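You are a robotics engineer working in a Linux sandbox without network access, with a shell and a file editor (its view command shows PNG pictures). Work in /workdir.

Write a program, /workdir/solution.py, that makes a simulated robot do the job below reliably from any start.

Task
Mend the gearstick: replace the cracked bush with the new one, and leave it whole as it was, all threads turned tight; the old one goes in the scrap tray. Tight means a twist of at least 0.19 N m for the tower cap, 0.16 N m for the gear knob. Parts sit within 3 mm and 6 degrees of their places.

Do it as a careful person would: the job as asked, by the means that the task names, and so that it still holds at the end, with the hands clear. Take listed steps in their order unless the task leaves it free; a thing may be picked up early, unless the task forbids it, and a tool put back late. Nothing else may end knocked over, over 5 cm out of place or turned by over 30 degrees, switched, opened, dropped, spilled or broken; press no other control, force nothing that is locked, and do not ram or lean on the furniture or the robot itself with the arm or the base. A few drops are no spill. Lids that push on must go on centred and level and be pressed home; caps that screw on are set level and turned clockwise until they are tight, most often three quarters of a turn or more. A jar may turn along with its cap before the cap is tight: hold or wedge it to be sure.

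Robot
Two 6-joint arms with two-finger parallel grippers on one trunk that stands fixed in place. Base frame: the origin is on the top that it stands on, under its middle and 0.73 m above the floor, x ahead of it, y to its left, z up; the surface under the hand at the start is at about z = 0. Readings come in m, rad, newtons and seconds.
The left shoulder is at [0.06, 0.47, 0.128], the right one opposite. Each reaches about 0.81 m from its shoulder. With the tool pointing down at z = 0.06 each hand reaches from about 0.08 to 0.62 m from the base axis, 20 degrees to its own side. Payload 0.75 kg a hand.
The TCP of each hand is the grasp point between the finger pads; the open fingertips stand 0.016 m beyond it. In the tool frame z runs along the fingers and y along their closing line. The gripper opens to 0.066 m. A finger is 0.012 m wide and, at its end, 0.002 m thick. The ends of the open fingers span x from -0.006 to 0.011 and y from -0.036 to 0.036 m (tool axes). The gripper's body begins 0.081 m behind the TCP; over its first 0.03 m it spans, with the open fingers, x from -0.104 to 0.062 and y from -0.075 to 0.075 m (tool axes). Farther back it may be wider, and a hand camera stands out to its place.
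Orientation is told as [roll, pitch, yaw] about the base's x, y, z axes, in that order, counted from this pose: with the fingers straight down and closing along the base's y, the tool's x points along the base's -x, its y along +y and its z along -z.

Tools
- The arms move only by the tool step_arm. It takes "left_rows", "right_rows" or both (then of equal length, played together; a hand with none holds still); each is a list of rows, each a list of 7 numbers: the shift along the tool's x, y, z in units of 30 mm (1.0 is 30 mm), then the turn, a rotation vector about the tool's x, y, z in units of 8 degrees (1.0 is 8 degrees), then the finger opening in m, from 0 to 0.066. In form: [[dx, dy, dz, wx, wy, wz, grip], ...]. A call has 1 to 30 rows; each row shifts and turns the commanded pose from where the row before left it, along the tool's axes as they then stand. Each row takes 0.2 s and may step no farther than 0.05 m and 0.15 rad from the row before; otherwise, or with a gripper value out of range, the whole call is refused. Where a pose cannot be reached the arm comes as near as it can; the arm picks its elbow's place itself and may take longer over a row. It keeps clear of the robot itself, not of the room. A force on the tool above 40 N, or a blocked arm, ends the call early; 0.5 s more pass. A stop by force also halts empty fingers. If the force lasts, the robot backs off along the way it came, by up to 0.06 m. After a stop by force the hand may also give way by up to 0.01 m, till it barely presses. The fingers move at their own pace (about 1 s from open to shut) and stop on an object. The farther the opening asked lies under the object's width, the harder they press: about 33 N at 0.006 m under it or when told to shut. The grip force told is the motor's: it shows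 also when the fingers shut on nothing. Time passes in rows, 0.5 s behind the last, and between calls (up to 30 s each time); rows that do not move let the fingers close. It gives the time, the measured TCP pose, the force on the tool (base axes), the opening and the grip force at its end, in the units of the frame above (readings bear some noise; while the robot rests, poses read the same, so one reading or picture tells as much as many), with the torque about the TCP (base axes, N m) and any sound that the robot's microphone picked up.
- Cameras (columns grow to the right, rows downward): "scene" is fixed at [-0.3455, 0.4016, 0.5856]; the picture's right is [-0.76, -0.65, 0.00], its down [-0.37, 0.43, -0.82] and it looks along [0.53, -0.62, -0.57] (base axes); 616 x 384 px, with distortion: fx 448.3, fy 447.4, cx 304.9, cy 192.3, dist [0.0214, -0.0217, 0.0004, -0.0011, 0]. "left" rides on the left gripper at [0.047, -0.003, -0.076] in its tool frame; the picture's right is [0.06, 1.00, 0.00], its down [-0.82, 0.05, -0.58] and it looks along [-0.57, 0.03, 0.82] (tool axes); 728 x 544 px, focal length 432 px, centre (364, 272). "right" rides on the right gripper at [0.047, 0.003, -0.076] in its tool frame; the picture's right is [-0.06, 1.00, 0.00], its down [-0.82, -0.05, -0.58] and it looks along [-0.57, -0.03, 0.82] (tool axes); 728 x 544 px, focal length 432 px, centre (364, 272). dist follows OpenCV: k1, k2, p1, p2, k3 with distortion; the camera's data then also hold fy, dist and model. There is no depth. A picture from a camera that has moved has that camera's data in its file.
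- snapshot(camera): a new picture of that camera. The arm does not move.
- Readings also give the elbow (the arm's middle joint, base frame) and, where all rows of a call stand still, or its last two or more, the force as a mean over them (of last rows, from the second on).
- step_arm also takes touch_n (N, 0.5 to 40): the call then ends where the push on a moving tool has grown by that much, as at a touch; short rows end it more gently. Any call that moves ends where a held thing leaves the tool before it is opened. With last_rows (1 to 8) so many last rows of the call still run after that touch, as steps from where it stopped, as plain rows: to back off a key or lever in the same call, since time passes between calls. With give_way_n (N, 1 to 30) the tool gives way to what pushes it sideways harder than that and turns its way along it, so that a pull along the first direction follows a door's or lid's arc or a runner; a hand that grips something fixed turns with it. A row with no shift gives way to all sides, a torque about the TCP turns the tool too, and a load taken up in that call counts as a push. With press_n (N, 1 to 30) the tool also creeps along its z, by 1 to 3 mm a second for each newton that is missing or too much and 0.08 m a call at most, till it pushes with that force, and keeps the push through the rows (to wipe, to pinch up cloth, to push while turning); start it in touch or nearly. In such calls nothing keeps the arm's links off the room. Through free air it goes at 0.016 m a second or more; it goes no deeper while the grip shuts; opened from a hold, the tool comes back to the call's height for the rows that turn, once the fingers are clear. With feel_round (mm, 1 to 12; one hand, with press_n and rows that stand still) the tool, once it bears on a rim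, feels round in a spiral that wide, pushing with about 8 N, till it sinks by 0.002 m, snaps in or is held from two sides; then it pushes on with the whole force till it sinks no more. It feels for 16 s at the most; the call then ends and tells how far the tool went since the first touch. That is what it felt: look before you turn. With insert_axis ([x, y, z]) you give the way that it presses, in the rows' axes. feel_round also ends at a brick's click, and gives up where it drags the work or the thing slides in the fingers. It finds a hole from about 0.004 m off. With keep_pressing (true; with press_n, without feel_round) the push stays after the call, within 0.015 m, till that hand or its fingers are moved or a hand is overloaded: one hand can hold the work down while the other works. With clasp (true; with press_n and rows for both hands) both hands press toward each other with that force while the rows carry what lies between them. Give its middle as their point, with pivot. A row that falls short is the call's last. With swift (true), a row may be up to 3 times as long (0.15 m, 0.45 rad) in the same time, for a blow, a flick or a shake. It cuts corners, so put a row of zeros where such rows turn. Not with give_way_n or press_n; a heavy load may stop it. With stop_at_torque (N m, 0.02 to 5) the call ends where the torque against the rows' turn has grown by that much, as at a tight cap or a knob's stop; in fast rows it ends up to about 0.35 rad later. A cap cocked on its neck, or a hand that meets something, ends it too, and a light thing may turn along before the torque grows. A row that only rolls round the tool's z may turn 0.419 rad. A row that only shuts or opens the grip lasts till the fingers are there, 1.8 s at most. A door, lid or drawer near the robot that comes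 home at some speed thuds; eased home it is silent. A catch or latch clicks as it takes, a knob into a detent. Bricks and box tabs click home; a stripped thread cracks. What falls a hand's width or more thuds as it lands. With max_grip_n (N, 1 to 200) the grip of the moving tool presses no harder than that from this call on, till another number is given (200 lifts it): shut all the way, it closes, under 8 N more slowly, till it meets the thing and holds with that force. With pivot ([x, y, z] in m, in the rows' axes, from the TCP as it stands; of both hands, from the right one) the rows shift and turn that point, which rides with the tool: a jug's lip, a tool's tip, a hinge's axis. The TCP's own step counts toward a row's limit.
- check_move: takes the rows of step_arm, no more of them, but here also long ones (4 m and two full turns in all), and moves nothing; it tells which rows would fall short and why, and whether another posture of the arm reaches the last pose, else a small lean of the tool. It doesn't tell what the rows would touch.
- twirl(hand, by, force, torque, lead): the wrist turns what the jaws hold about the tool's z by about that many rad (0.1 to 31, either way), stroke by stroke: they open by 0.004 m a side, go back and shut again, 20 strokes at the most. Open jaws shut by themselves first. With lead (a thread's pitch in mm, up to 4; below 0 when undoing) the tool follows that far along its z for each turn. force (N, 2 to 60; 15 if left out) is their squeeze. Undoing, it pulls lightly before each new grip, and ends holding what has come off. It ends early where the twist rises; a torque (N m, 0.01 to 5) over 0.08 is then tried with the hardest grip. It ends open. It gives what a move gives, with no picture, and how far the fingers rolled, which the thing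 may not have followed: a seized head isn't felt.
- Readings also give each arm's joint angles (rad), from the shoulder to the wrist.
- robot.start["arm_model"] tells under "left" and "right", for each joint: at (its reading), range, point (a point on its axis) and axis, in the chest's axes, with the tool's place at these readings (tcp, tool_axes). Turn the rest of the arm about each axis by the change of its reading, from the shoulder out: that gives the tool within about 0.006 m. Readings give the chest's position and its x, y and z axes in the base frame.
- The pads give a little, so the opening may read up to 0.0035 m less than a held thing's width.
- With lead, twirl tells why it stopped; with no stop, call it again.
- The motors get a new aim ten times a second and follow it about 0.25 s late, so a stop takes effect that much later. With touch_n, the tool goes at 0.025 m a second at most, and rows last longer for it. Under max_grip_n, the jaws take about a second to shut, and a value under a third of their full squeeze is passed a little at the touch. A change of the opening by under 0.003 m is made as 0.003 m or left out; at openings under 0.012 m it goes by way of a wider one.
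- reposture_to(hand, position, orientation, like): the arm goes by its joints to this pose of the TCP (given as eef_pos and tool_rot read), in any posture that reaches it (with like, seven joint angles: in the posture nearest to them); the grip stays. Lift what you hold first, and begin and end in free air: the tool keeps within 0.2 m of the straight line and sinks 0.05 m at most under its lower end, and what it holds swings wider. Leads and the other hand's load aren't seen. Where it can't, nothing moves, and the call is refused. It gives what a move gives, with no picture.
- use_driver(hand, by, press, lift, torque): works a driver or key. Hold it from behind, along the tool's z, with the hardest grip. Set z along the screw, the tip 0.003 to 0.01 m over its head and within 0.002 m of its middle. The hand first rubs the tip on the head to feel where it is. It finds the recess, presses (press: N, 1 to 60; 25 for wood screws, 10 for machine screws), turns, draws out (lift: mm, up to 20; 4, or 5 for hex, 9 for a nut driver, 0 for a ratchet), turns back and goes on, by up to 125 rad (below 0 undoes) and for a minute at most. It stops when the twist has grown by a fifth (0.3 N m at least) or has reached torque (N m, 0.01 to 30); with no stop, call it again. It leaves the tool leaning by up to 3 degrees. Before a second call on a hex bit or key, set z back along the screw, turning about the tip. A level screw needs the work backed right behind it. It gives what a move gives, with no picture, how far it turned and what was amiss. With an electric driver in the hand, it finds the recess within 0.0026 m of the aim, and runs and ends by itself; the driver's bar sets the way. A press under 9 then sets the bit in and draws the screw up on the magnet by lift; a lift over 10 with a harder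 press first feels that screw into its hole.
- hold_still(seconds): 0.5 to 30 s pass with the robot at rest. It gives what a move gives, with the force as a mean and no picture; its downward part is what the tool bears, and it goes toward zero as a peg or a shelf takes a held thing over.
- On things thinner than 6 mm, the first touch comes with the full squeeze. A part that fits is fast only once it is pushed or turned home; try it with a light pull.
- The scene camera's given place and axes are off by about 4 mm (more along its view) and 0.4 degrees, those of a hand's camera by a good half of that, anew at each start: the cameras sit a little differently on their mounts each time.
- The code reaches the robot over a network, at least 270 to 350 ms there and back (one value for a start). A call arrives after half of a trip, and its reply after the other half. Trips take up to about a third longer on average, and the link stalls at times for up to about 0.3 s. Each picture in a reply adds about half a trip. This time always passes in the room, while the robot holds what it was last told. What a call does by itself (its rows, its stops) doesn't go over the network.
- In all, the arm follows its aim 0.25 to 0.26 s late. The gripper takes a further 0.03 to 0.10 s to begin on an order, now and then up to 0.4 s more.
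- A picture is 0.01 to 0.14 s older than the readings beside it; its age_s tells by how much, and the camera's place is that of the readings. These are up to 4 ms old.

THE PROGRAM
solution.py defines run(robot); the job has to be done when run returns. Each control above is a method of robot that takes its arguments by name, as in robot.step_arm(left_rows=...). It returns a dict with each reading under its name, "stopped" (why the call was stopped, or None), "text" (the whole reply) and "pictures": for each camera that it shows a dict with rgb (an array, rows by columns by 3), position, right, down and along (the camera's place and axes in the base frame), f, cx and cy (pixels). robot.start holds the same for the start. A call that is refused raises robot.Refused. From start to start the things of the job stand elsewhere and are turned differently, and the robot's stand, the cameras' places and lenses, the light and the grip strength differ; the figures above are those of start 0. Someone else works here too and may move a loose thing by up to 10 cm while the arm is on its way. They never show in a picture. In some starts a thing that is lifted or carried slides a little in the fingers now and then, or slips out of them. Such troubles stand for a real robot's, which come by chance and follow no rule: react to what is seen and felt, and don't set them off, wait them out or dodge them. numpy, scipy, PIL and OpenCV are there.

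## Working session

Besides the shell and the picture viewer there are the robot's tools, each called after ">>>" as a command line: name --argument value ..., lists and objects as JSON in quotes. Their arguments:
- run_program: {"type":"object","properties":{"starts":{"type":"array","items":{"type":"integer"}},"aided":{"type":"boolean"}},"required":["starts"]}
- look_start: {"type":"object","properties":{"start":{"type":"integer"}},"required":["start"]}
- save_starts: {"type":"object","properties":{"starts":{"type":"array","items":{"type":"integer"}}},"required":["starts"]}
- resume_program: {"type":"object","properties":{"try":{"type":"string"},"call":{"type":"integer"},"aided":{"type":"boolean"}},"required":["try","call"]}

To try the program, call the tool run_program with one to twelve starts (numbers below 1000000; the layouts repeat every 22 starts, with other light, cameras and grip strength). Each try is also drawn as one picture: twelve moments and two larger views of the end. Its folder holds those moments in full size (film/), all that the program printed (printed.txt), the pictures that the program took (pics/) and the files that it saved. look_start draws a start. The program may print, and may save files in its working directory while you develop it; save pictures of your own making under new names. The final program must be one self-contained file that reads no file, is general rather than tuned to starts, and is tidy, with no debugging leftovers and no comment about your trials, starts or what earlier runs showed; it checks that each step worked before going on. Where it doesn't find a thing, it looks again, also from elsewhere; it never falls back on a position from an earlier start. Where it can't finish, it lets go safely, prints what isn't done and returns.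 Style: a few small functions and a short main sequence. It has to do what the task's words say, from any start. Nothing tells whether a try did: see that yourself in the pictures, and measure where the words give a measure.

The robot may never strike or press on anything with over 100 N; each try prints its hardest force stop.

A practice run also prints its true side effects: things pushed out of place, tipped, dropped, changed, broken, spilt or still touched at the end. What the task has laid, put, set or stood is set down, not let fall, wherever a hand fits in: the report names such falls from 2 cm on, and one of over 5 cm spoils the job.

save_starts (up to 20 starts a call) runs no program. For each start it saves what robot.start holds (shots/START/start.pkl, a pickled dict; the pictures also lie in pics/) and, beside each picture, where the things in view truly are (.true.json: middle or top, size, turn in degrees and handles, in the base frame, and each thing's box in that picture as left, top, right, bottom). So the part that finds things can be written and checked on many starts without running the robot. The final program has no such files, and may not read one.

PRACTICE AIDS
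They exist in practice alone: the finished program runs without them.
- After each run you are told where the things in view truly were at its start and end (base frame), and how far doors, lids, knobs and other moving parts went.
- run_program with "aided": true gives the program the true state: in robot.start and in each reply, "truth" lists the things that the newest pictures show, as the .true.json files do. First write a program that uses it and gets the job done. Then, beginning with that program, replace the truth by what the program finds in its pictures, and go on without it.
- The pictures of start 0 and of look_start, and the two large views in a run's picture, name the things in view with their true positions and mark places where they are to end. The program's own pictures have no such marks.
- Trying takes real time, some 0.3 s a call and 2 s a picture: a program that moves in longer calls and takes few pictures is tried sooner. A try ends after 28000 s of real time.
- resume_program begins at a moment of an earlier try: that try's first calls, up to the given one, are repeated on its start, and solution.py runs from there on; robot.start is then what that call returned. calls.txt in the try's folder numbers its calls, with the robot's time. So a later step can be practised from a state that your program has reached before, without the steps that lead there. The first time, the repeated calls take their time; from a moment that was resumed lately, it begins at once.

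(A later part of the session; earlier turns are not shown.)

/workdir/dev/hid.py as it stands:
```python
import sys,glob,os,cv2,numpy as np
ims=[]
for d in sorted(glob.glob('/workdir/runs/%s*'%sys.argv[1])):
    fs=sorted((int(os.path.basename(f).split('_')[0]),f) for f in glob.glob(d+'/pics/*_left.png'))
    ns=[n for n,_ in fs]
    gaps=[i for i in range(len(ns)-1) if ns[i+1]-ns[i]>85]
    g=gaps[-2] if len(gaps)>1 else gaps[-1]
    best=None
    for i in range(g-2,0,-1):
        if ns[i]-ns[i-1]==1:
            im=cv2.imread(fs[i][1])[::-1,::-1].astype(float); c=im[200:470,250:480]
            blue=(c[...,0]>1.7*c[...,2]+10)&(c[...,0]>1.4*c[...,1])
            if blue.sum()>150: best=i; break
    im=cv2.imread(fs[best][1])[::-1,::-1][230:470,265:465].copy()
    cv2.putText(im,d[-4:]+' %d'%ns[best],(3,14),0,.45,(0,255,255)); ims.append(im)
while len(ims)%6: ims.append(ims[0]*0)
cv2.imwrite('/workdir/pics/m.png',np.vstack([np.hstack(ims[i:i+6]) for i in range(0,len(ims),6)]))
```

```bash
cd /workdir; sed -n 821,1210p dev/sol.py
```

```text
    for yaw, lean in product(YAWS + heading(axis), leans | {-lean for lean in leans}):
        R = pointing_down(yaw, lean)
        aligned, end_on = -R[:, 2] @ axis, abs(R[:, 1] @ axis)
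        off_table = (lowest(part, place) + 0.021 - middle[2]) / np.cos(lean)
        T = pose(R, middle - R[:, 2] * (part.grip - part.bulk if aligned > 0.97 else max(0.007, off_table)))
        if not 0.4 < end_on < 0.97 and (obstacle := snag(T, opening_for(part, place, T), heights)) < TRAY_RIM:
            skewed = 0.08 < end_on <= 0.4
            options.append((aligned - 0.2 * end_on - (obstacle > 0) - 2 * skewed, T))
    return options


def approach(hand, part, middle):
    """Go to just before a loose part, looking till two views agree on how it lies; returns its pose."""
    hand.travel(hand.choose(part, grasps(part, pose(p=middle))) @ pose(p=-Z * 0.07), 0.004)
    view = hand.look()
    place = find_part(view, part, hand.gear, middle, 0.14)
    for _ in range(4):
        if place is None or lowest(part, place) < -0.007:
            break
        hand.travel(hand.choose(part, grasps(part, place, relief(view, part, place))) @ pose(p=-Z * 0.045), 0.004)
        before, place = place, find_part(hand.look(), part, hand.gear, apply(place, Z * part.bulk), 0.04)
        if place is not None and place[:3, 2] @ before[:3, 2] > 0.98 and norm((place - before)[:3, 3]) < 0.012:
            return place
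    raise Mishap(f'the {part.name} is not as it was seen')


def pick_up(hand, part, middle):
    hand.release(part.width + 0.03)
    place = approach(hand, part, middle)
    target = min((T for _, T in grasps(part, place)), key=lambda T: norm(hand.error(T)[3:]))
    if norm(hand.error(target)[3:]) > 0.3:
        raise Mishap(f'the {part.name} lies otherwise than it seemed')
    hand.release(opening_for(part, place, target))
    hand.go(target @ pose(p=-Z * 0.012), 0.002)
    hand.go(target)
    hand.grasp(part, place, part.squeeze)
    hand.parked.pop(part, None)
    hand.go(moved(hand.tool, Z * 0.04), 0.006)
    check_hold(hand)


def placings(hand, spot):
    """Tool poses that put the load on the spot, each after its merit.

    Best is upright, next lying with its top away from the lever; it should not have far to topple.
    """
    lean, away = np.clip(tilt_of(hand.hold), -MAX_LEAN, MAX_LEAN), spot - hand.gear[:3, 3]
    options = []
    for yaw, share in product(YAWS, (1, 0.7, 0)):
        R = pointing_down(yaw, share * lean)
        place = pose(R) @ hand.hold
        tilt = np.arccos(np.clip(place[2, 2], -1, 1))
        stable = round(tilt / (np.pi / 2)) * np.pi / 2
        merit = np.cos(stable) - 1.5 * abs(tilt - stable) + 0.1 * place[:3, 2] @ away / norm(away)
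        options.append((merit, pose(R, spot - place[:3, 3] * (1, 1, 0) - Z * lowest(hand.load, place))))
    return options


def back_off(hand):
    hand.release(hand.width + 0.02)
    hand.go(hand.aloft(hand.tool), 0.006)
    hand.release()


def set_down(hand, spot):
    part = hand.load
    target = hand.choose(part, placings(hand, spot))
    hand.travel(moved(target, Z * 0.033), 0.003)
    hand.ease(hand.touch_down(moved(target, -Z * 0.02)))
    if hand.tool[2, 3] > target[2, 3] + 0.023:
        raise Mishap(f'the place for the {part.name} is taken')
    hand.release(part.width + 0.018)
    hand.parked[part] = spot
    hand.nudge(hand.tool @ pose(p=-Z * 0.05))
    back_off(hand)


def find_spot(hand):
    for view in survey(hand):
        hand.spot = free_spot(view, hand)
        if hand.spot is not None:
            return
    raise Mishap('there is no free place on the table')


def park(hand):
    if hand.spot is None:
        find_spot(hand)
    spot, hand.spot = hand.spot, None
    set_down(hand, spot)


def search(hands, part):
    """The hand on whose side a loose part lies, and its place; the far ends of the table are searched last."""
    for within, hand in product((0.42, 0.75), hands):
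        for view in survey(hand):
            place = find_part(view, part, hand.gear, X * 0.15, within)
            if place is not None:
                hand.spot = free_spot(view, hand)
                return hand if place[1, 3] * hand.sign > 0 else hand.other, place[:3, 3]
    raise Mishap(f'the {part.name} is not to be seen')


def fetch(hands, part):
    """Pick up a loose part, standing it up first if need be; returns the hand that holds it."""
    for _ in range(4):
        hand, place = search(hands, part)
        pick_up(hand, part, place)
        if holds_squarely(hand):
            return hand
        park(hand)
    raise Mishap(f'the {part.name} does not sit squarely in the fingers')


# ---------------------------------------------------------------- parts on the lever

TIGHT = 0.4             # N m beyond the wrist's own friction: about twice what either thread needs


def grip_on_lever(hand, part, rise, wrist):
    """Take hold of a part that is this far above its seat; returns the torque it takes to roll the empty wrist."""
    foot = hand.gear[:3, 3]
    hand.release(part.width + 0.02)
    hand.roll(hand.wrist_at(hand.tool) - wrist)
    friction = abs(hand.twist)
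    target = hand.over(foot, part.seat + rise + part.grip, wrist)
    if hand.tool[2, 3] > target[2, 3] + 0.02:
        hand.go(at_height(target, CARRY), 0.002)
        hand.go(moved(target, Z * 0.012), 0.002)
    hand.go(target)
    hand.grasp(part, moved(hand.gear, Z * (part.seat + rise)), max(part.squeeze, 15))
    if hand.width < 0.7 * part.width:
        hand.release(part.width + 0.02)
        raise Mishap(f'the fingers have missed the {part.name}')
    return friction


def comes_off(hand):
    return hand.slide(moved(hand.tool, Z * 0.012))


def unscrew(hand, part, rise):
    for stroke in range(12):
        grip_on_lever(hand, part, rise, -STROKE)
        if stroke == 0 and rise > part.thread / 2 and comes_off(hand):
            return
        hand.roll(-2 * STROKE, part.pitch)
        rise = min(rise + part.pitch * STROKE / np.pi, part.thread)
        if rise > part.thread / 2 and comes_off(hand):
            return
    raise Mishap(f'the {part.name} does not come off its thread')


def unhook(hand, part):
    """Grip a part that has fallen onto the lever's tip and hangs there; True if there is one."""
    view, tip = inspect(hand, below(part)), hand.gear[:3, 3] + Z * LEVER_TIP
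    guesses = [pose(turn(Z * yaw) @ turn(X * tilt), tip - Z * 0.021) @ pose(p=Z * up)
               for yaw, tilt, up in product(YAWS[::2], (0.3, 0.8, 1.3), (0, 0.01, 0.02))]
    place, match = view.fit_part(part, guesses, (0.005,) * 3 + (0.2,) * 3)
    if place is None or match * view.stands_out(part, place) < 0.4:
        return False
    middle = apply(place, Z * part.bulk)
    if norm((middle - tip)[:2]) > part.width / 2 or middle[2] < tip[2] - 0.045:
        return False
    targets = (pose(pointing_down(heading(k * place[:3, 2])), middle + Z * 0.008) for k in (1, -1))
    target = min(targets, key=lambda T: abs(hand.wrist_at(T)))
    hand.travel(at_height(target, CARRY), 0.002)
    hand.go(target)
    hand.grasp(part, place, part.squeeze)
    return True


def draw_off(hand):
    if not hand.slide(at_height(hand.tool, CARRY), 0.015):
        raise Mishap(f'the {hand.load.name} sticks on the lever')
    check_hold(hand)


def lift_off(hand, part):
    """Take the top part off the lever and hold it clear; False if it is not on the lever."""
    rise = height_on_lever(hand, part, True)
    if rise is None:
        if not unhook(hand, part):
            return False
    elif part.pitch:
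        unscrew(hand, part, rise)
    else:
        grip_on_lever(hand, part, rise, 0)
    draw_off(hand)
    return True


def on_lever(hand, z):
    """The tool pose that has the middle of the load on the lever's axis at height z."""
    foot, threaded = hand.gear[:3, 3], bool(hand.load.pitch)
    R = pointing_down(hand.bearing(foot) + STROKE * threaded, 0 if threaded else tilt_of(hand.hold))
    return pose(R, foot + Z * z - R @ hand.hold[:3, 3])


def slip_over(hand, z, step):
    """Lower the load over the lever to height z, trying a little to each side where it is held up."""
    for k, target in enumerate(around(on_lever(hand, z), 0.0025)):
        if k:
            hand.go(at_height(target, hand.tool[2, 3] + 0.003))
        if hand.slide(target, step):
            return
    raise Mishap(f'the {hand.load.name} does not go over the lever')


def settle(hand, part):
    """Let the load come to rest on its seat, or press lightly on the start of its thread."""
    push = hand.touch_down(on_lever(hand, part.seat + part.thread - 0.014))
    for k in range(0 if part.pitch else 6):
        if hand.error(on_lever(hand, part.seat))[2] < -0.0025:      # it stands on the rim of its seat
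            hand.stir(0.003 + 0.001 * (k // 2), 1.3 * (-1) ** k)
            push = hand.push
    hand.ease(push - 5 * bool(part.pitch))


def lower_onto_lever(hand, part):
    half = -lowest(part, pose())
    hand.travel(on_lever(hand, LEVER_TIP + half + 0.022), 0.003)
    check_hold(hand)
    if not holds_squarely(hand):
        raise Mishap(f'the {part.name} has slid in the fingers')
    if not locate(hand, below(part), step=0.002):
        raise Mishap('the gearstick is no longer where it was')
    hand.go(on_lever(hand, LEVER_TIP + half + 0.01))
    if part is not KNOB:
        slip_over(hand, LEVER_TIP - half - 0.003, 0.005)
        slip_over(hand, part.seat + part.thread + 0.016, 0.015)
    settle(hand, part)


def start_thread(hand, part):
    """Turn the load onto its thread; it is kept in the hand till a pull shows that it has caught."""
    for _ in range(3):
        hand.roll(2 * STROKE, part.pitch)
        if not comes_off(hand):
            return
        hand.roll(-2 * STROKE)
        settle(hand, part)
    raise Mishap(f'the {part.name} does not catch its thread')


def tighten(hand, part, rise):
    """Screw a part down stroke by stroke, in smaller steps once the twist begins to rise."""
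    frictions = []
    for _ in range(12):
        frictions.append(grip_on_lever(hand, part, rise, STROKE))
        hand.play([hand.row()], max_grip_n=200)
        rolled = twist = 0.0
        while rolled < 2 * STROKE - 0.15:
            step = 0.2 if twist < TIGHT / 3 else 0.08
            hand.roll(step, part.pitch)
            rolled, twist = rolled + step, hand.twist - np.median(frictions)
            if twist > TIGHT:
                return
        rise = max(rise - part.pitch * STROKE / np.pi, 0)
    raise Mishap(f'the {part.name} does not come tight')


# ---------------------------------------------------------------- the job

def take_off(hands, part):
    hand = hands[0]
    find_spot(hand)
    if lift_off(hand, part):
        park(hand)
    else:
        _, hand.parked[part] = search(hands, part)


def put_on(hands, part):
    hand = hands[0]
    rise = height_on_lever(hand, part, False)
    if rise is None:
        if unhook(hand, part):
            draw_off(hand)
            park(hand)
        hand, rise = fetch(hands, part), part.thread - part.pitch
        lower_onto_lever(hand, part)
        if part.pitch:
            start_thread(hand, part)
    if part.pitch:
        tighten(hand, part, rise)
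    back_off(hand)
    rise = height_on_lever(hands[0], part, True)
    if rise is None or rise > part.slack:
        take_off(hands, part)
        raise Mishap(f'the {part.name} is not on its seat')


def centre_on_tray(hand, spot):
    """Go over the scrap tray from a place near it; returns a place well inside it, or None."""
    for needed in (0.042, 0.04, 0.037, 0.034):
        hand.travel(hand.over(spot, 0.32, back=0.021), 0.01)
        before, (spot, room) = spot, reddest(hand.look())
        if room < 0.008:
            break
        if room > needed and norm(spot - before) < 0.04:
            return spot
    return None


def find_tray(hand):
    for view in survey(hand):
        spot, room = reddest(view)
        spot = centre_on_tray(hand, spot) if room > 0.008 else None
        if spot is not None:
            return spot
    raise Mishap('the scrap tray is not to be seen')


def scrap(hands, part):
    hand = hands[1]
    spot = find_tray(hand)
    if not lift_off(hand, part) and fetch(hands[::-1], part) is not hand:
        lower_onto_lever(hand.other, part)      # the lever is where one hand can pass it to the other
        back_off(hand.other)
        if not lift_off(hand, part):
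            raise Mishap(f'the {part.name} has not changed hands')
    spot = centre_on_tray(hand, spot)
    spot = find_tray(hand) if spot is None else spot
    set_down(hand, spot)
    hand.travel(hand.over(spot, 0.16, back=0.02))
    view = hand.look()
    place, _ = make_out(view, part, view.project(spot + Z * 0.014))
    if place is None or view.from_above(RED, 0)[norm(TABLE - place[:2, 3], axis=2) < 0.04].mean() < 0.4:
        raise Mishap(f'the {part.name} is not in the tray')


def check_off(hands, part):
    if height_on_lever(hands[0], part, False) is not None:
        raise Mishap(f'the {part.name} is still on the lever')


def let_go(hand):
    """Free the hand without dropping what it holds."""
    hand.read(hand.robot.hold_still(seconds=1))
    loaded = hand.load and hand.width > EMPTY
    if loaded and norm(hand.error(hand.gear)[:2]) < 0.03:
        loaded = hand.slide(at_height(hand.tool, max(hand.tool[2, 3], CARRY)), 0.01)
    if loaded:
        with suppress(Mishap):
            check_hold(hand)
        park(hand)
    else:
        back_off(hand)


def attempt(hands, job, step, *arguments):
    """Do a step, and again after a mishap; True once it has worked."""
    for _ in range(12):
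        try:
            for hand in hands:
                if hand.opening < OPEN:
                    let_go(hand)
            step(*arguments)
            return True
        except (Mishap, hands[0].robot.Refused) as mishap:
            print(f'Trouble ({job}): {mishap}')
    return False


def carry_out(hands, steps):
    """Do the steps in their order as far as that goes; returns the jobs that are not done."""
    undone = []
    for k, (job, step, *arguments) in enumerate(steps):
        if not attempt(hands, job, step, *arguments):
            if not (step is scrap and attempt(hands, job, check_off, *arguments)):
                return undone + [later[0] for later in steps[k:]]
            undone.append(job)      # a cracked bush that has gone astray does not stop the mending
    return undone


def run(robot):
    parked = {}
    hands = left, right = Hand(robot, 'left', parked), Hand(robot, 'right', parked)
    left.other, right.other = right, left
    steps = [(f'calibrate the {hand.side} hand', calibrate, hand) for hand in (right, left)]
    steps += [(f'take off the {part.name}', take_off, hands, part) for part in (KNOB, GAITER, CAP, SPRING)]
    steps += [('scrap the cracked bush', scrap, hands, OLD_BUSH)]
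    steps += [(f'put on the {part.name}', put_on, hands, part) for part in STACK]
    undone = carry_out(hands, steps)
    for hand in hands:
        attempt(hands, 'clear the hands', hand.rest)
    print('Not done: ' + ', '.join(undone) if undone else 'The gearstick is mended.')
```

```bash
cd /workdir; cp dev/sol.py solution.py; cp dev/sol.py dev/sol_v079.py; python -m pyflakes solution.py 2>&1 | head; grep -n "truth\|open(\|pickle\|imwrite" solution.py
```

```text
python3.13: No module named pyflakes
```

>>> run_program --starts '[4000,4001,4002,4003,4004,4005,4006,4007,4008,4009,4010]'

```text
start 4000: the program ran to its end; ended at 1364 s after 924 calls; force stops 0; side effects: none; picture: runs/079_start4000/film.png
truly, at the start (base frame, m): gearstick middle [0.18, 0.035, 0.031], turned -90.0 degrees; gear lever rod middle [0.18, 0.035, 0.093], turned -90.0 degrees; new bush middle [0.164, 0.25, 0.019], turned -163.0 degrees; lever gaiter middle [0.18, 0.035, 0.113], turned -90.0 degrees; tower cap middle [0.18, 0.035, 0.077], turned -90.0 degrees; gear knob middle [0.18, 0.035, 0.169], turned -90.0 degrees; scrap tray top [0.081, -0.245, 0.004], turned 90.0 degrees; gearstick leaflet middle [0.53, 0.084, 0.133], turned -72.0 degrees; spare parts board middle [0.216, 0.276, 0.005], turned -60.0 degrees; scrap tray middle [0.081, -0.245, 0.018], turned -90.0 degrees; yellow test lead middle [0.353, -0.43, 0.003]; yellow plug middle [0.509, -0.41, 0.007], turned 90.0 degrees; blue test lead middle [0.353, -0.49, 0.003]; yellow plug middle [0.509, -0.45, 0.007], turned 90.0 degrees
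truly, at the end (base frame, m): gearstick middle [0.179, 0.037, 0.031], turned -90.0 degrees; gear lever rod middle [0.179, 0.037, 0.093], turned -91.0 degrees; lever gaiter middle [0.179, 0.037, 0.113], turned -89.0 degrees; tower cap middle [0.179, 0.037, 0.077], turned 133.0 degrees; gear knob middle [0.179, 0.037, 0.169], turned 25.0 degrees; cracked bush middle [0.084, -0.222, 0.014], turned -76.0 degrees; scrap tray top [0.081, -0.245, 0.004], turned 90.0 degrees; spare parts board middle [0.216, 0.276, 0.005], turned -60.0 degrees; yellow test lead middle [0.353, -0.43, 0.003]; blue test lead middle [0.353, -0.49, 0.003]; scrap tray middle [0.081, -0.245, 0.018], turned -90.0 degrees; yellow plug middle [0.509, -0.41, 0.007], turned 90.0 degrees; yellow plug middle [0.509, -0.45, 0.007], turned 90.0 degrees; blue plug middle [0.509, -0.47, 0.007], turned 90.0 degrees; blue plug middle [0.509, -0.51, 0.007], turned 90.0 degrees; gearstick leaflet middle [0.53, 0.084, 0.133], turned -72.0 degrees
The gearstick is mended.

start 4001: the program ran to its end; ended at 1502 s after 1008 calls; force stops 0; side effects: none; picture: runs/079_start4001/film.png
truly, at the start (base frame, m): gearstick middle [0.13, -0.015, 0.031], turned -90.0 degrees; new bush middle [0.019, 0.123, 0.016], turned 79.0 degrees; lever gaiter middle [0.13, -0.015, 0.113], turned -90.0 degrees; tower cap middle [0.13, -0.015, 0.077], turned -90.0 degrees; gear knob middle [0.13, -0.015, 0.169], turned -90.0 degrees; scrap tray top [0.025, -0.211, 0.004], turned 88.0 degrees; red plug middle [0.459, 0.47, 0.007], turned 90.0 degrees; green plug middle [0.459, 0.49, 0.007], turned 90.0 degrees; red plug middle [0.459, 0.43, 0.007], turned 90.0 degrees; green plug middle [0.459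, 0.53, 0.007], turned 90.0 degrees; white plug middle [0.459, 0.55, 0.007], turned 90.0 degrees; red test lead middle [0.303, 0.45, 0.003]; green test lead middle [0.303, 0.51, 0.003]; white plug middle [0.459, 0.59, 0.007], turned 90.0 degrees; white test lead middle [0.303, 0.57, 0.003]; yellow test lead middle [0.303, -0.48, 0.003]
truly, at the end (base frame, m): gearstick middle [0.129, -0.011, 0.031], turned -90.0 degrees; gear lever rod middle [0.129, -0.011, 0.093], turned -92.0 degrees; lever gaiter middle [0.129, -0.01, 0.113], turned -162.0 degrees; tower cap middle [0.129, -0.011, 0.077], turned 134.0 degrees; gear knob middle [0.129, -0.011, 0.169], turned 25.0 degrees; cracked bush middle [0.029, -0.189, 0.014], turned -81.0 degrees; scrap tray top [0.025, -0.211, 0.004], turned 88.0 degrees; red test lead middle [0.303, 0.45, 0.003]; yellow test lead middle [0.303, -0.48, 0.003]; green test lead middle [0.303, 0.51, 0.003]; red plug middle [0.459, 0.43, 0.007], turned 90.0 degrees; red plug middle [0.459, 0.47, 0.007], turned 90.0 degrees; yellow plug middle [0.459, -0.46, 0.007], turned 90.0 degrees; blue test lead middle [0.303, -0.54, 0.003]; green plug middle [0.459, 0.49, 0.007], turned 90.0 degrees; spare parts board middle [0.095, 0.236, 0.005], turned -81.0 degrees
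Trouble (take off the gaiter): stopped in row 2 (left hand): the held thing left the tool; the commanded pose is now the measured one
The gearstick is mended.

start 4002: the program ran to its end; ended at 1467 s after 972 calls; force stops 0; side effects: none; picture: runs/079_start4002/film.png
truly, at the start (base frame, m): gearstick middle [0.13, -0.015, 0.031], turned -90.0 degrees; new bush middle [0.114, 0.227, 0.019], turned 158.0 degrees; lever gaiter middle [0.13, -0.015, 0.113], turned -90.0 degrees; tower cap middle [0.13, -0.015, 0.077], turned -90.0 degrees; gear knob middle [0.13, -0.015, 0.169], turned -90.0 degrees; gearstick leaflet middle [0.487, -0.057, 0.133], turned -71.0 degrees; yellow test lead middle [0.303, -0.48, 0.003]; yellow plug middle [0.459, -0.46, 0.007], turned 90.0 degrees; blue test lead middle [0.303, -0.54, 0.003]; scrap tray middle [0.099, -0.231, 0.018], turned -118.0 degrees; yellow plug middle [0.459, -0.5, 0.007], turned 90.0 degrees; blue plug middle [0.459, -0.52, 0.007], turned 90.0 degrees; spare parts board middle [0.069, 0.244, 0.005], turned -93.0 degrees; blue plug middle [0.459, -0.56, 0.007], turned 90.0 degrees
truly, at the end (base frame, m): gearstick middle [0.13, -0.012, 0.031], turned -89.0 degrees; gear lever rod middle [0.13, -0.012, 0.093], turned -91.0 degrees; lever gaiter middle [0.13, -0.012, 0.113], turned -92.0 degrees; tower cap middle [0.13, -0.012, 0.077], turned 132.0 degrees; gear knob middle [0.13, -0.012, 0.169], turned 24.0 degrees; cracked bush middle [0.112, -0.21, 0.014], turned -97.0 degrees; scrap tray top [0.099, -0.231, 0.004], turned 62.0 degrees; red test lead middle [0.303, 0.45, 0.003]; yellow test lead middle [0.303, -0.48, 0.003]; yellow plug middle [0.459, -0.46, 0.007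], turned 90.0 degrees; scrap tray middle [0.099, -0.231, 0.018], turned -118.0 degrees; blue test lead middle [0.303, -0.54, 0.003]; spare parts board middle [0.069, 0.244, 0.005], turned -93.0 degrees; yellow plug middle [0.459, -0.5, 0.007], turned 90.0 degrees; blue plug middle [0.459, -0.52, 0.007], turned 90.0 degrees; gearstick leaflet middle [0.487, -0.057, 0.133], turned -71.0 degrees
The gearstick is mended.

start 4003: the program ran to its end; ended at 1433 s after 940 calls; force stops 0; side effects: none; picture: runs/079_start4003/film.png
truly, at the start (base frame, m): gearstick middle [0.18, 0.035, 0.031], turned -90.0 degrees; new bush middle [0.177, 0.195, 0.019], turned -112.0 degrees; lever gaiter middle [0.18, 0.035, 0.113], turned -90.0 degrees; tower cap middle [0.18, 0.035, 0.077], turned -90.0 degrees; gear knob middle [0.18, 0.035, 0.169], turned -90.0 degrees; scrap tray top [0.198, -0.151, 0.004], turned 80.0 degrees; scrap tray middle [0.198, -0.151, 0.018], turned -100.0 degrees; gearstick leaflet middle [0.528, -0.04, 0.133], turned -92.0 degrees; spare parts board middle [0.128, 0.261, 0.005], turned -87.0 degrees; red test lead middle [0.353, 0.5, 0.003]; red plug middle [0.509, 0.48, 0.007], turned 90.0 degrees; yellow test lead middle [0.353, -0.43, 0.003]; red plug middle [0.509, 0.52, 0.007], turned 90.0 degrees; yellow plug middle [0.509, -0.41, 0.007], turned 90.0 degrees; green test lead middle [0.353, 0.56, 0.003]; green plug middle [0.509, 0.54, 0.007], turned 90.0 degrees
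truly, at the end (base frame, m): gearstick middle [0.182, 0.04, 0.031], turned -87.0 degrees; gear lever rod middle [0.182, 0.04, 0.093], turned -89.0 degrees; lever gaiter middle [0.182, 0.04, 0.113], turned -93.0 degrees; tower cap middle [0.182, 0.04, 0.077], turned 143.0 degrees; gear knob middle [0.182, 0.04, 0.169], turned -64.0 degrees; cracked bush middle [0.198, -0.15, 0.014], turned -104.0 degrees; scrap tray top [0.198, -0.15, 0.004], turned 80.0 degrees; yellow test lead middle [0.353, -0.43, 0.003]; blue test lead middle [0.353, -0.49, 0.003]; spare parts board middle [0.128, 0.261, 0.005], turned -87.0 degrees; red test lead middle [0.353, 0.5, 0.003]; scrap tray middle [0.198, -0.15, 0.018], turned -100.0 degrees; yellow plug middle [0.509, -0.41, 0.007], turned 90.0 degrees; green test lead middle [0.353, 0.56, 0.003]; yellow plug middle [0.509, -0.45, 0.007], turned 90.0 degrees; blue plug middle [0.509, -0.47, 0.007], turned 90.0 degrees
Trouble (put on the spring): the spring is not as it was seen
The gearstick is mended.

start 4004: the program ran to its end; ended at 1416 s after 953 calls; force stops 0; side effects: none; picture: runs/079_start4004/film.png
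truly, at the start (base frame, m): gearstick middle [0.18, -0.015, 0.031], turned -90.0 degrees; gear lever rod middle [0.18, -0.015, 0.093], turned -90.0 degrees; new bush middle [0.116, 0.21, 0.019], turned -60.0 degrees; lever gaiter middle [0.18, -0.015, 0.113], turned -90.0 degrees; tower cap middle [0.18, -0.015, 0.077], turned -90.0 degrees; gear knob middle [0.18, -0.015, 0.169], turned -90.0 degrees; yellow test lead middle [0.353, -0.48, 0.003]; blue test lead middle [0.353, -0.54, 0.003]; yellow plug middle [0.509, -0.46, 0.007], turned 90.0 degrees; yellow plug middle [0.509, -0.5, 0.007], turned 90.0 degrees; blue plug middle [0.509, -0.52, 0.007], turned 90.0 degrees; blue plug middle [0.509, -0.56, 0.007], turned 90.0 degrees; gearstick leaflet middle [0.549, -0.11, 0.133], turned -78.0 degrees; spare parts board middle [0.176, 0.254, 0.005], turned -69.0 degrees; scrap tray middle [0.156, -0.307, 0.018], turned -116.0 degrees
truly, at the end (base frame, m): gearstick middle [0.18, -0.011, 0.031], turned -89.0 degrees; gear lever rod middle [0.18, -0.011, 0.093], turned -90.0 degrees; lever gaiter middle [0.18, -0.01, 0.113], turned -70.0 degrees; tower cap middle [0.18, -0.011, 0.077], turned 136.0 degrees; gear knob middle [0.18, -0.011, 0.169], turned 27.0 degrees; cracked bush middle [0.166, -0.29, 0.014], turned -105.0 degrees; scrap tray top [0.156, -0.307, 0.004], turned 64.0 degrees; scrap tray middle [0.156, -0.307, 0.018], turned -116.0 degrees; spare parts board middle [0.176, 0.254, 0.005], turned -69.0 degrees; yellow test lead middle [0.353, -0.48, 0.003]; blue test lead middle [0.353, -0.54, 0.003]; yellow plug middle [0.509, -0.46, 0.007], turned 90.0 degrees; yellow plug middle [0.509, -0.5, 0.007], turned 90.0 degrees; gearstick leaflet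 middle [0.549, -0.11, 0.133], turned -78.0 degrees; blue plug middle [0.509, -0.52, 0.007], turned 90.0 degrees; blue plug middle [0.509, -0.56, 0.007], turned 90.0 degrees
The gearstick is mended.

start 4005: the program ran to its end; ended at 1389 s after 921 calls; force stops 0; side effects: none; picture: runs/079_start4005/film.png
truly, at the start (base frame, m): gearstick middle [0.18, 0.035, 0.031], turned -90.0 degrees; gear lever rod middle [0.18, 0.035, 0.093], turned -90.0 degrees; new bush middle [0.17, 0.272, 0.019], turned 97.0 degrees; lever gaiter middle [0.18, 0.035, 0.113], turned -90.0 degrees; tower cap middle [0.18, 0.035, 0.077], turned -90.0 degrees; gear knob middle [0.18, 0.035, 0.169], turned -90.0 degrees; scrap tray top [0.192, -0.195, 0.004], turned 119.0 degrees; gearstick leaflet middle [0.519, 0.127, 0.133], turned -75.0 degrees; scrap tray middle [0.192, -0.195, 0.018], turned -61.0 degrees; spare parts board middle [0.138, 0.259, 0.005], turned -68.0 degrees; yellow test lead middle [0.353, -0.43, 0.003]; yellow plug middle [0.509, -0.41, 0.007], turned 90.0 degrees; blue test lead middle [0.353, -0.49, 0.003]; yellow plug middle [0.509, -0.45, 0.007], turned 90.0 degrees
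truly, at the end (base frame, m): gearstick middle [0.181, 0.036, 0.031], turned -89.0 degrees; gear lever rod middle [0.181, 0.036, 0.093], turned -91.0 degrees; lever gaiter middle [0.181, 0.036, 0.113], turned -90.0 degrees; tower cap middle [0.181, 0.036, 0.077], turned 132.0 degrees; gear knob middle [0.181, 0.036, 0.169], turned 29.0 degrees; cracked bush middle [0.18, -0.186, 0.014], turned -89.0 degrees; scrap tray top [0.192, -0.195, 0.004], turned 119.0 degrees; yellow test lead middle [0.353, -0.43, 0.003]; spare parts board middle [0.138, 0.259, 0.005], turned -68.0 degrees; scrap tray middle [0.192, -0.195, 0.018], turned -61.0 degrees; blue test lead middle [0.353, -0.49, 0.003]; yellow plug middle [0.509, -0.41, 0.007], turned 90.0 degrees; yellow plug middle [0.509, -0.45, 0.007], turned 90.0 degrees; gearstick leaflet middle [0.519, 0.127, 0.133], turned -75.0 degrees; blue plug middle [0.509, -0.47, 0.007], turned 90.0 degrees; blue plug middle [0.509, -0.51, 0.007], turned 90.0 degrees
The gearstick is mended.

start 4006: the program ran to its end; ended at 1528 s after 1019 calls; force stops 0; side effects: none; picture: runs/079_start4006/film.png
truly, at the start (base frame, m): gearstick middle [0.18, -0.015, 0.031], turned -90.0 degrees; gear lever rod middle [0.18, -0.015, 0.093], turned -90.0 degrees; new bush middle [0.217, 0.126, 0.016], turned 93.0 degrees; lever gaiter middle [0.18, -0.015, 0.113], turned -90.0 degrees; tower cap middle [0.18, -0.015, 0.077], turned -90.0 degrees; gear knob middle [0.18, -0.015, 0.169], turned -90.0 degrees; scrap tray top [0.106, -0.28, 0.004], turned 99.0 degrees; yellow test lead middle [0.353, -0.48, 0.003]; blue test lead middle [0.353, -0.54, 0.003]; yellow plug middle [0.509, -0.46, 0.007],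 turned 90.0 degrees; yellow plug middle [0.509, -0.5, 0.007], turned 90.0 degrees; blue plug middle [0.509, -0.52, 0.007], turned 90.0 degrees; blue plug middle [0.509, -0.56, 0.007], turned 90.0 degrees; gearstick leaflet middle [0.529, -0.07, 0.133], turned -73.0 degrees; spare parts board middle [0.129, 0.208, 0.005], turned -68.0 degrees; scrap tray middle [0.106, -0.28, 0.018], turned -81.0 degrees
truly, at the end (base frame, m): gearstick middle [0.179, -0.013, 0.031], turned -90.0 degrees; gear lever rod middle [0.179, -0.013, 0.093], turned -91.0 degrees; lever gaiter middle [0.179, -0.013, 0.113], turned -93.0 degrees; tower cap middle [0.179, -0.013, 0.077], turned 134.0 degrees; gear knob middle [0.179, -0.013, 0.169], turned 28.0 degrees; cracked bush middle [0.109, -0.246, 0.014], turned -89.0 degrees; scrap tray top [0.106, -0.28, 0.004], turned 99.0 degrees; yellow test lead middle [0.353, -0.48, 0.003]; scrap tray middle [0.106, -0.28, 0.018], turned -81.0 degrees; spare parts board middle [0.129, 0.208, 0.005], turned -68.0 degrees; blue test lead middle [0.353, -0.54, 0.003]; yellow plug middle [0.509, -0.46, 0.007], turned 90.0 degrees; yellow plug middle [0.509, -0.5, 0.007], turned 90.0 degrees; blue plug middle [0.509, -0.52, 0.007], turned 90.0 degrees; gearstick leaflet middle [0.529, -0.07, 0.133], turned -73.0 degrees; blue plug middle [0.509, -0.56, 0.007], turned 90.0 degrees
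Trouble (take off the gear knob): stopped in row 2 (left hand): the held thing left the tool; the commanded pose is now the measured one
The gearstick is mended.

start 4007: the program ran to its end; ended at 1480 s after 983 calls; force stops 0; side effects: none; picture: runs/079_start4007/film.png
truly, at the start (base frame, m): gearstick middle [0.13, 0.035, 0.031], turned -90.0 degrees; gear lever rod middle [0.13, 0.035, 0.093], turned -90.0 degrees; new bush middle [0.018, 0.206, 0.019], turned -70.0 degrees; lever gaiter middle [0.13, 0.035, 0.113], turned -90.0 degrees; tower cap middle [0.13, 0.035, 0.077], turned -90.0 degrees; gear knob middle [0.13, 0.035, 0.169], turned -90.0 degrees; scrap tray top [0.029, -0.192, 0.004], turned 77.0 degrees; gearstick leaflet middle [0.485, 0.107, 0.133], turned -74.0 degrees; spare parts board middle [0.114, 0.256, 0.005], turned -89.0 degrees; scrap tray middle [0.029, -0.192, 0.018], turned -103.0 degrees; yellow test lead middle [0.303, -0.43, 0.003]; blue test lead middle [0.303, -0.49, 0.003]
truly, at the end (base frame, m): gearstick middle [0.13, 0.039, 0.031], turned -89.0 degrees; gear lever rod middle [0.13, 0.039, 0.093], turned -91.0 degrees; lever gaiter middle [0.13, 0.039, 0.113], turned -91.0 degrees; tower cap middle [0.13, 0.039, 0.077], turned 137.0 degrees; gear knob middle [0.13, 0.039, 0.169], turned -89.0 degrees; cracked bush middle [0.035, -0.169, 0.014], turned -81.0 degrees; scrap tray top [0.029, -0.192, 0.004], turned 77.0 degrees; yellow test lead middle [0.303, -0.43, 0.003]; blue test lead middle [0.303, -0.49, 0.003]; red test lead middle [0.303, 0.5, 0.003]; yellow plug middle [0.459, -0.41, 0.007], turned 90.0 degrees; spare parts board middle [0.114, 0.256, 0.005], turned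 -89.0 degrees; yellow plug middle [0.459, -0.45, 0.007], turned 90.0 degrees; blue plug middle [0.459, -0.47, 0.007], turned 90.0 degrees; red plug middle [0.459, 0.48, 0.007], turned 90.0 degrees; green test lead middle [0.303, 0.56, 0.003]
Trouble (put on the new bush): stopped in row 11 (left hand): the held thing left the tool; the commanded pose is now the measured one
The gearstick is mended.

start 4008: the program ran to its end; ended at 1355 s after 924 calls; force stops 0; side effects: none; picture: runs/079_start4008/film.png
truly, at the start (base frame, m): gearstick middle [0.18, 0.035, 0.031], turned -90.0 degrees; gear lever rod middle [0.18, 0.035, 0.093], turned -90.0 degrees; new bush middle [0.107, 0.165, 0.015], turned -35.0 degrees; lever gaiter middle [0.18, 0.035, 0.113], turned -90.0 degrees; tower cap middle [0.18, 0.035, 0.077], turned -90.0 degrees; gear knob middle [0.18, 0.035, 0.169], turned -90.0 degrees; scrap tray top [0.146, -0.264, 0.004], turned 95.0 degrees; gearstick leaflet middle [0.565, -0.017, 0.133], turned -107.0 degrees; scrap tray middle [0.146, -0.264, 0.018], turned -85.0 degrees; spare parts board middle [0.199, 0.273, 0.005], turned -77.0 degrees; yellow test lead middle [0.353, -0.43, 0.003]; yellow plug middle [0.509, -0.41, 0.007], turned 90.0 degrees; blue test lead middle [0.353, -0.49, 0.003]; yellow plug middle [0.509, -0.45, 0.007], turned 90.0 degrees; blue plug middle [0.509, -0.47, 0.007], turned 90.0 degrees
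truly, at the end (base frame, m): gearstick middle [0.18, 0.035, 0.031], turned -90.0 degrees; gear lever rod middle [0.18, 0.035, 0.093], turned -92.0 degrees; lever gaiter middle [0.18, 0.036, 0.113], turned -92.0 degrees; tower cap middle [0.18, 0.035, 0.077], turned 136.0 degrees; gear knob middle [0.18, 0.035, 0.169], turned 27.0 degrees; cracked bush middle [0.149, -0.234, 0.014], turned -89.0 degrees; scrap tray top [0.146, -0.264, 0.004], turned 95.0 degrees; spare parts board middle [0.199, 0.273, 0.005], turned -77.0 degrees; yellow test lead middle [0.353, -0.43, 0.003]; scrap tray middle [0.146, -0.264, 0.018], turned -85.0 degrees; blue test lead middle [0.353, -0.49, 0.003]; red test lead middle [0.353, 0.5, 0.003]; yellow plug middle [0.509, -0.41, 0.007], turned 90.0 degrees; green test lead middle [0.353, 0.56, 0.003]; yellow plug middle [0.509, -0.45, 0.007], turned 90.0 degrees; blue plug middle [0.509, -0.47, 0.007], turned 90.0 degrees
The gearstick is mended.

start 4009: the program ran to its end; ended at 1387 s after 953 calls; force stops 0; side effects: none; picture: runs/079_start4009/film.png
truly, at the start (base frame, m): gearstick middle [0.18, 0.035, 0.031], turned -90.0 degrees; new bush middle [0.047, 0.193, 0.01], turned -48.0 degrees; lever gaiter middle [0.18, 0.035, 0.113], turned -90.0 degrees; tower cap middle [0.18, 0.035, 0.077], turned -90.0 degrees; gear knob middle [0.18, 0.035, 0.169], turned -90.0 degrees; scrap tray top [0.14, -0.181, 0.004], turned 105.0 degrees; scrap tray middle [0.14, -0.181, 0.018], turned -75.0 degrees; gearstick leaflet middle [0.542, -0.066, 0.133], turned -88.0 degrees; spare parts board middle [0.187, 0.26, 0.005], turned -116.0 degrees; yellow test lead middle [0.353, -0.43, 0.003]; yellow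 plug middle [0.509, -0.41, 0.007], turned 90.0 degrees; blue test lead middle [0.353, -0.49, 0.003]; yellow plug middle [0.509, -0.45, 0.007], turned 90.0 degrees; red test lead middle [0.353, 0.5, 0.003]; blue plug middle [0.509, -0.47, 0.007], turned 90.0 degrees
truly, at the end (base frame, m): gearstick middle [0.178, 0.038, 0.031], turned -91.0 degrees; gear lever rod middle [0.178, 0.038, 0.093], turned -93.0 degrees; lever gaiter middle [0.178, 0.038, 0.113], turned -92.0 degrees; tower cap middle [0.178, 0.038, 0.077], turned 147.0 degrees; gear knob middle [0.178, 0.038, 0.169], turned 161.0 degrees; cracked bush middle [0.135, -0.168, 0.014], turned -92.0 degrees; scrap tray top [0.14, -0.181, 0.004], turned 105.0 degrees; spare parts board middle [0.187, 0.26, 0.005], turned -116.0 degrees; yellow test lead middle [0.353, -0.43, 0.003]; red test lead middle [0.353, 0.5, 0.003]; blue test lead middle [0.353, -0.49, 0.003]; scrap tray middle [0.14, -0.181, 0.018], turned -75.0 degrees; yellow plug middle [0.509, -0.41, 0.007], turned 90.0 degrees; green test lead middle [0.353, 0.56, 0.003]; yellow plug middle [0.509, -0.45, 0.007], turned 90.0 degrees; blue plug middle [0.509, -0.47, 0.007], turned 90.0 degrees
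The gearstick is mended.

start 4010: the program ran to its end; ended at 1462 s after 958 calls; force stops 0; side effects: none; picture: runs/079_start4010/film.png
truly, at the start (base frame, m): gearstick middle [0.18, -0.015, 0.031], turned -90.0 degrees; gear lever rod middle [0.18, -0.015, 0.093], turned -90.0 degrees; new bush middle [0.064, 0.175, 0.016], turned -88.0 degrees; lever gaiter middle [0.18, -0.015, 0.113], turned -90.0 degrees; tower cap middle [0.18, -0.015, 0.077], turned -90.0 degrees; gear knob middle [0.18, -0.015, 0.169], turned -90.0 degrees; scrap tray top [0.199, -0.296, 0.004], turned 71.0 degrees; gearstick leaflet middle [0.527, -0.027, 0.133], turned -85.0 degrees; yellow test lead middle [0.353, -0.48, 0.003]; yellow plug middle [0.509, -0.46, 0.007], turned 90.0 degrees; yellow plug middle [0.509, -0.5, 0.007], turned 90.0 degrees; blue test lead middle [0.353, -0.54, 0.003]; blue plug middle [0.509, -0.52, 0.007], turned 90.0 degrees; scrap tray middle [0.199, -0.296, 0.018], turned -109.0 degrees; blue plug middle [0.509, -0.56, 0.007], turned 90.0 degrees; spare parts board middle [0.14, 0.268, 0.005], turned -66.0 degrees
truly, at the end (base frame, m): gearstick middle [0.18, -0.011, 0.031], turned -90.0 degrees; gear lever rod middle [0.18, -0.011, 0.093], turned -92.0 degrees; lever gaiter middle [0.18, -0.011, 0.113], turned -89.0 degrees; tower cap middle [0.18, -0.011, 0.077], turned 118.0 degrees; gear knob middle [0.18, -0.011, 0.169], turned 128.0 degrees; cracked bush middle [0.208, -0.276, 0.014], turned -119.0 degrees; scrap tray top [0.199, -0.296, 0.004], turned 71.0 degrees; scrap tray middle [0.199, -0.296, 0.018], turned -109.0 degrees; red test lead middle [0.353, 0.45, 0.003]; yellow test lead middle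 [0.353, -0.48, 0.003]; spare parts board middle [0.141, 0.268, 0.005], turned -66.0 degrees; blue test lead middle [0.353, -0.54, 0.003]; yellow plug middle [0.509, -0.46, 0.007], turned 90.0 degrees; yellow plug middle [0.509, -0.5, 0.007], turned 90.0 degrees; blue plug middle [0.509, -0.52, 0.007], turned 90.0 degrees; blue plug middle [0.509, -0.56, 0.007], turned 90.0 degrees
The gearstick is mended.
```

```bash
cd /workdir; python dev/hid.py 079
```

```text
(no output)
```

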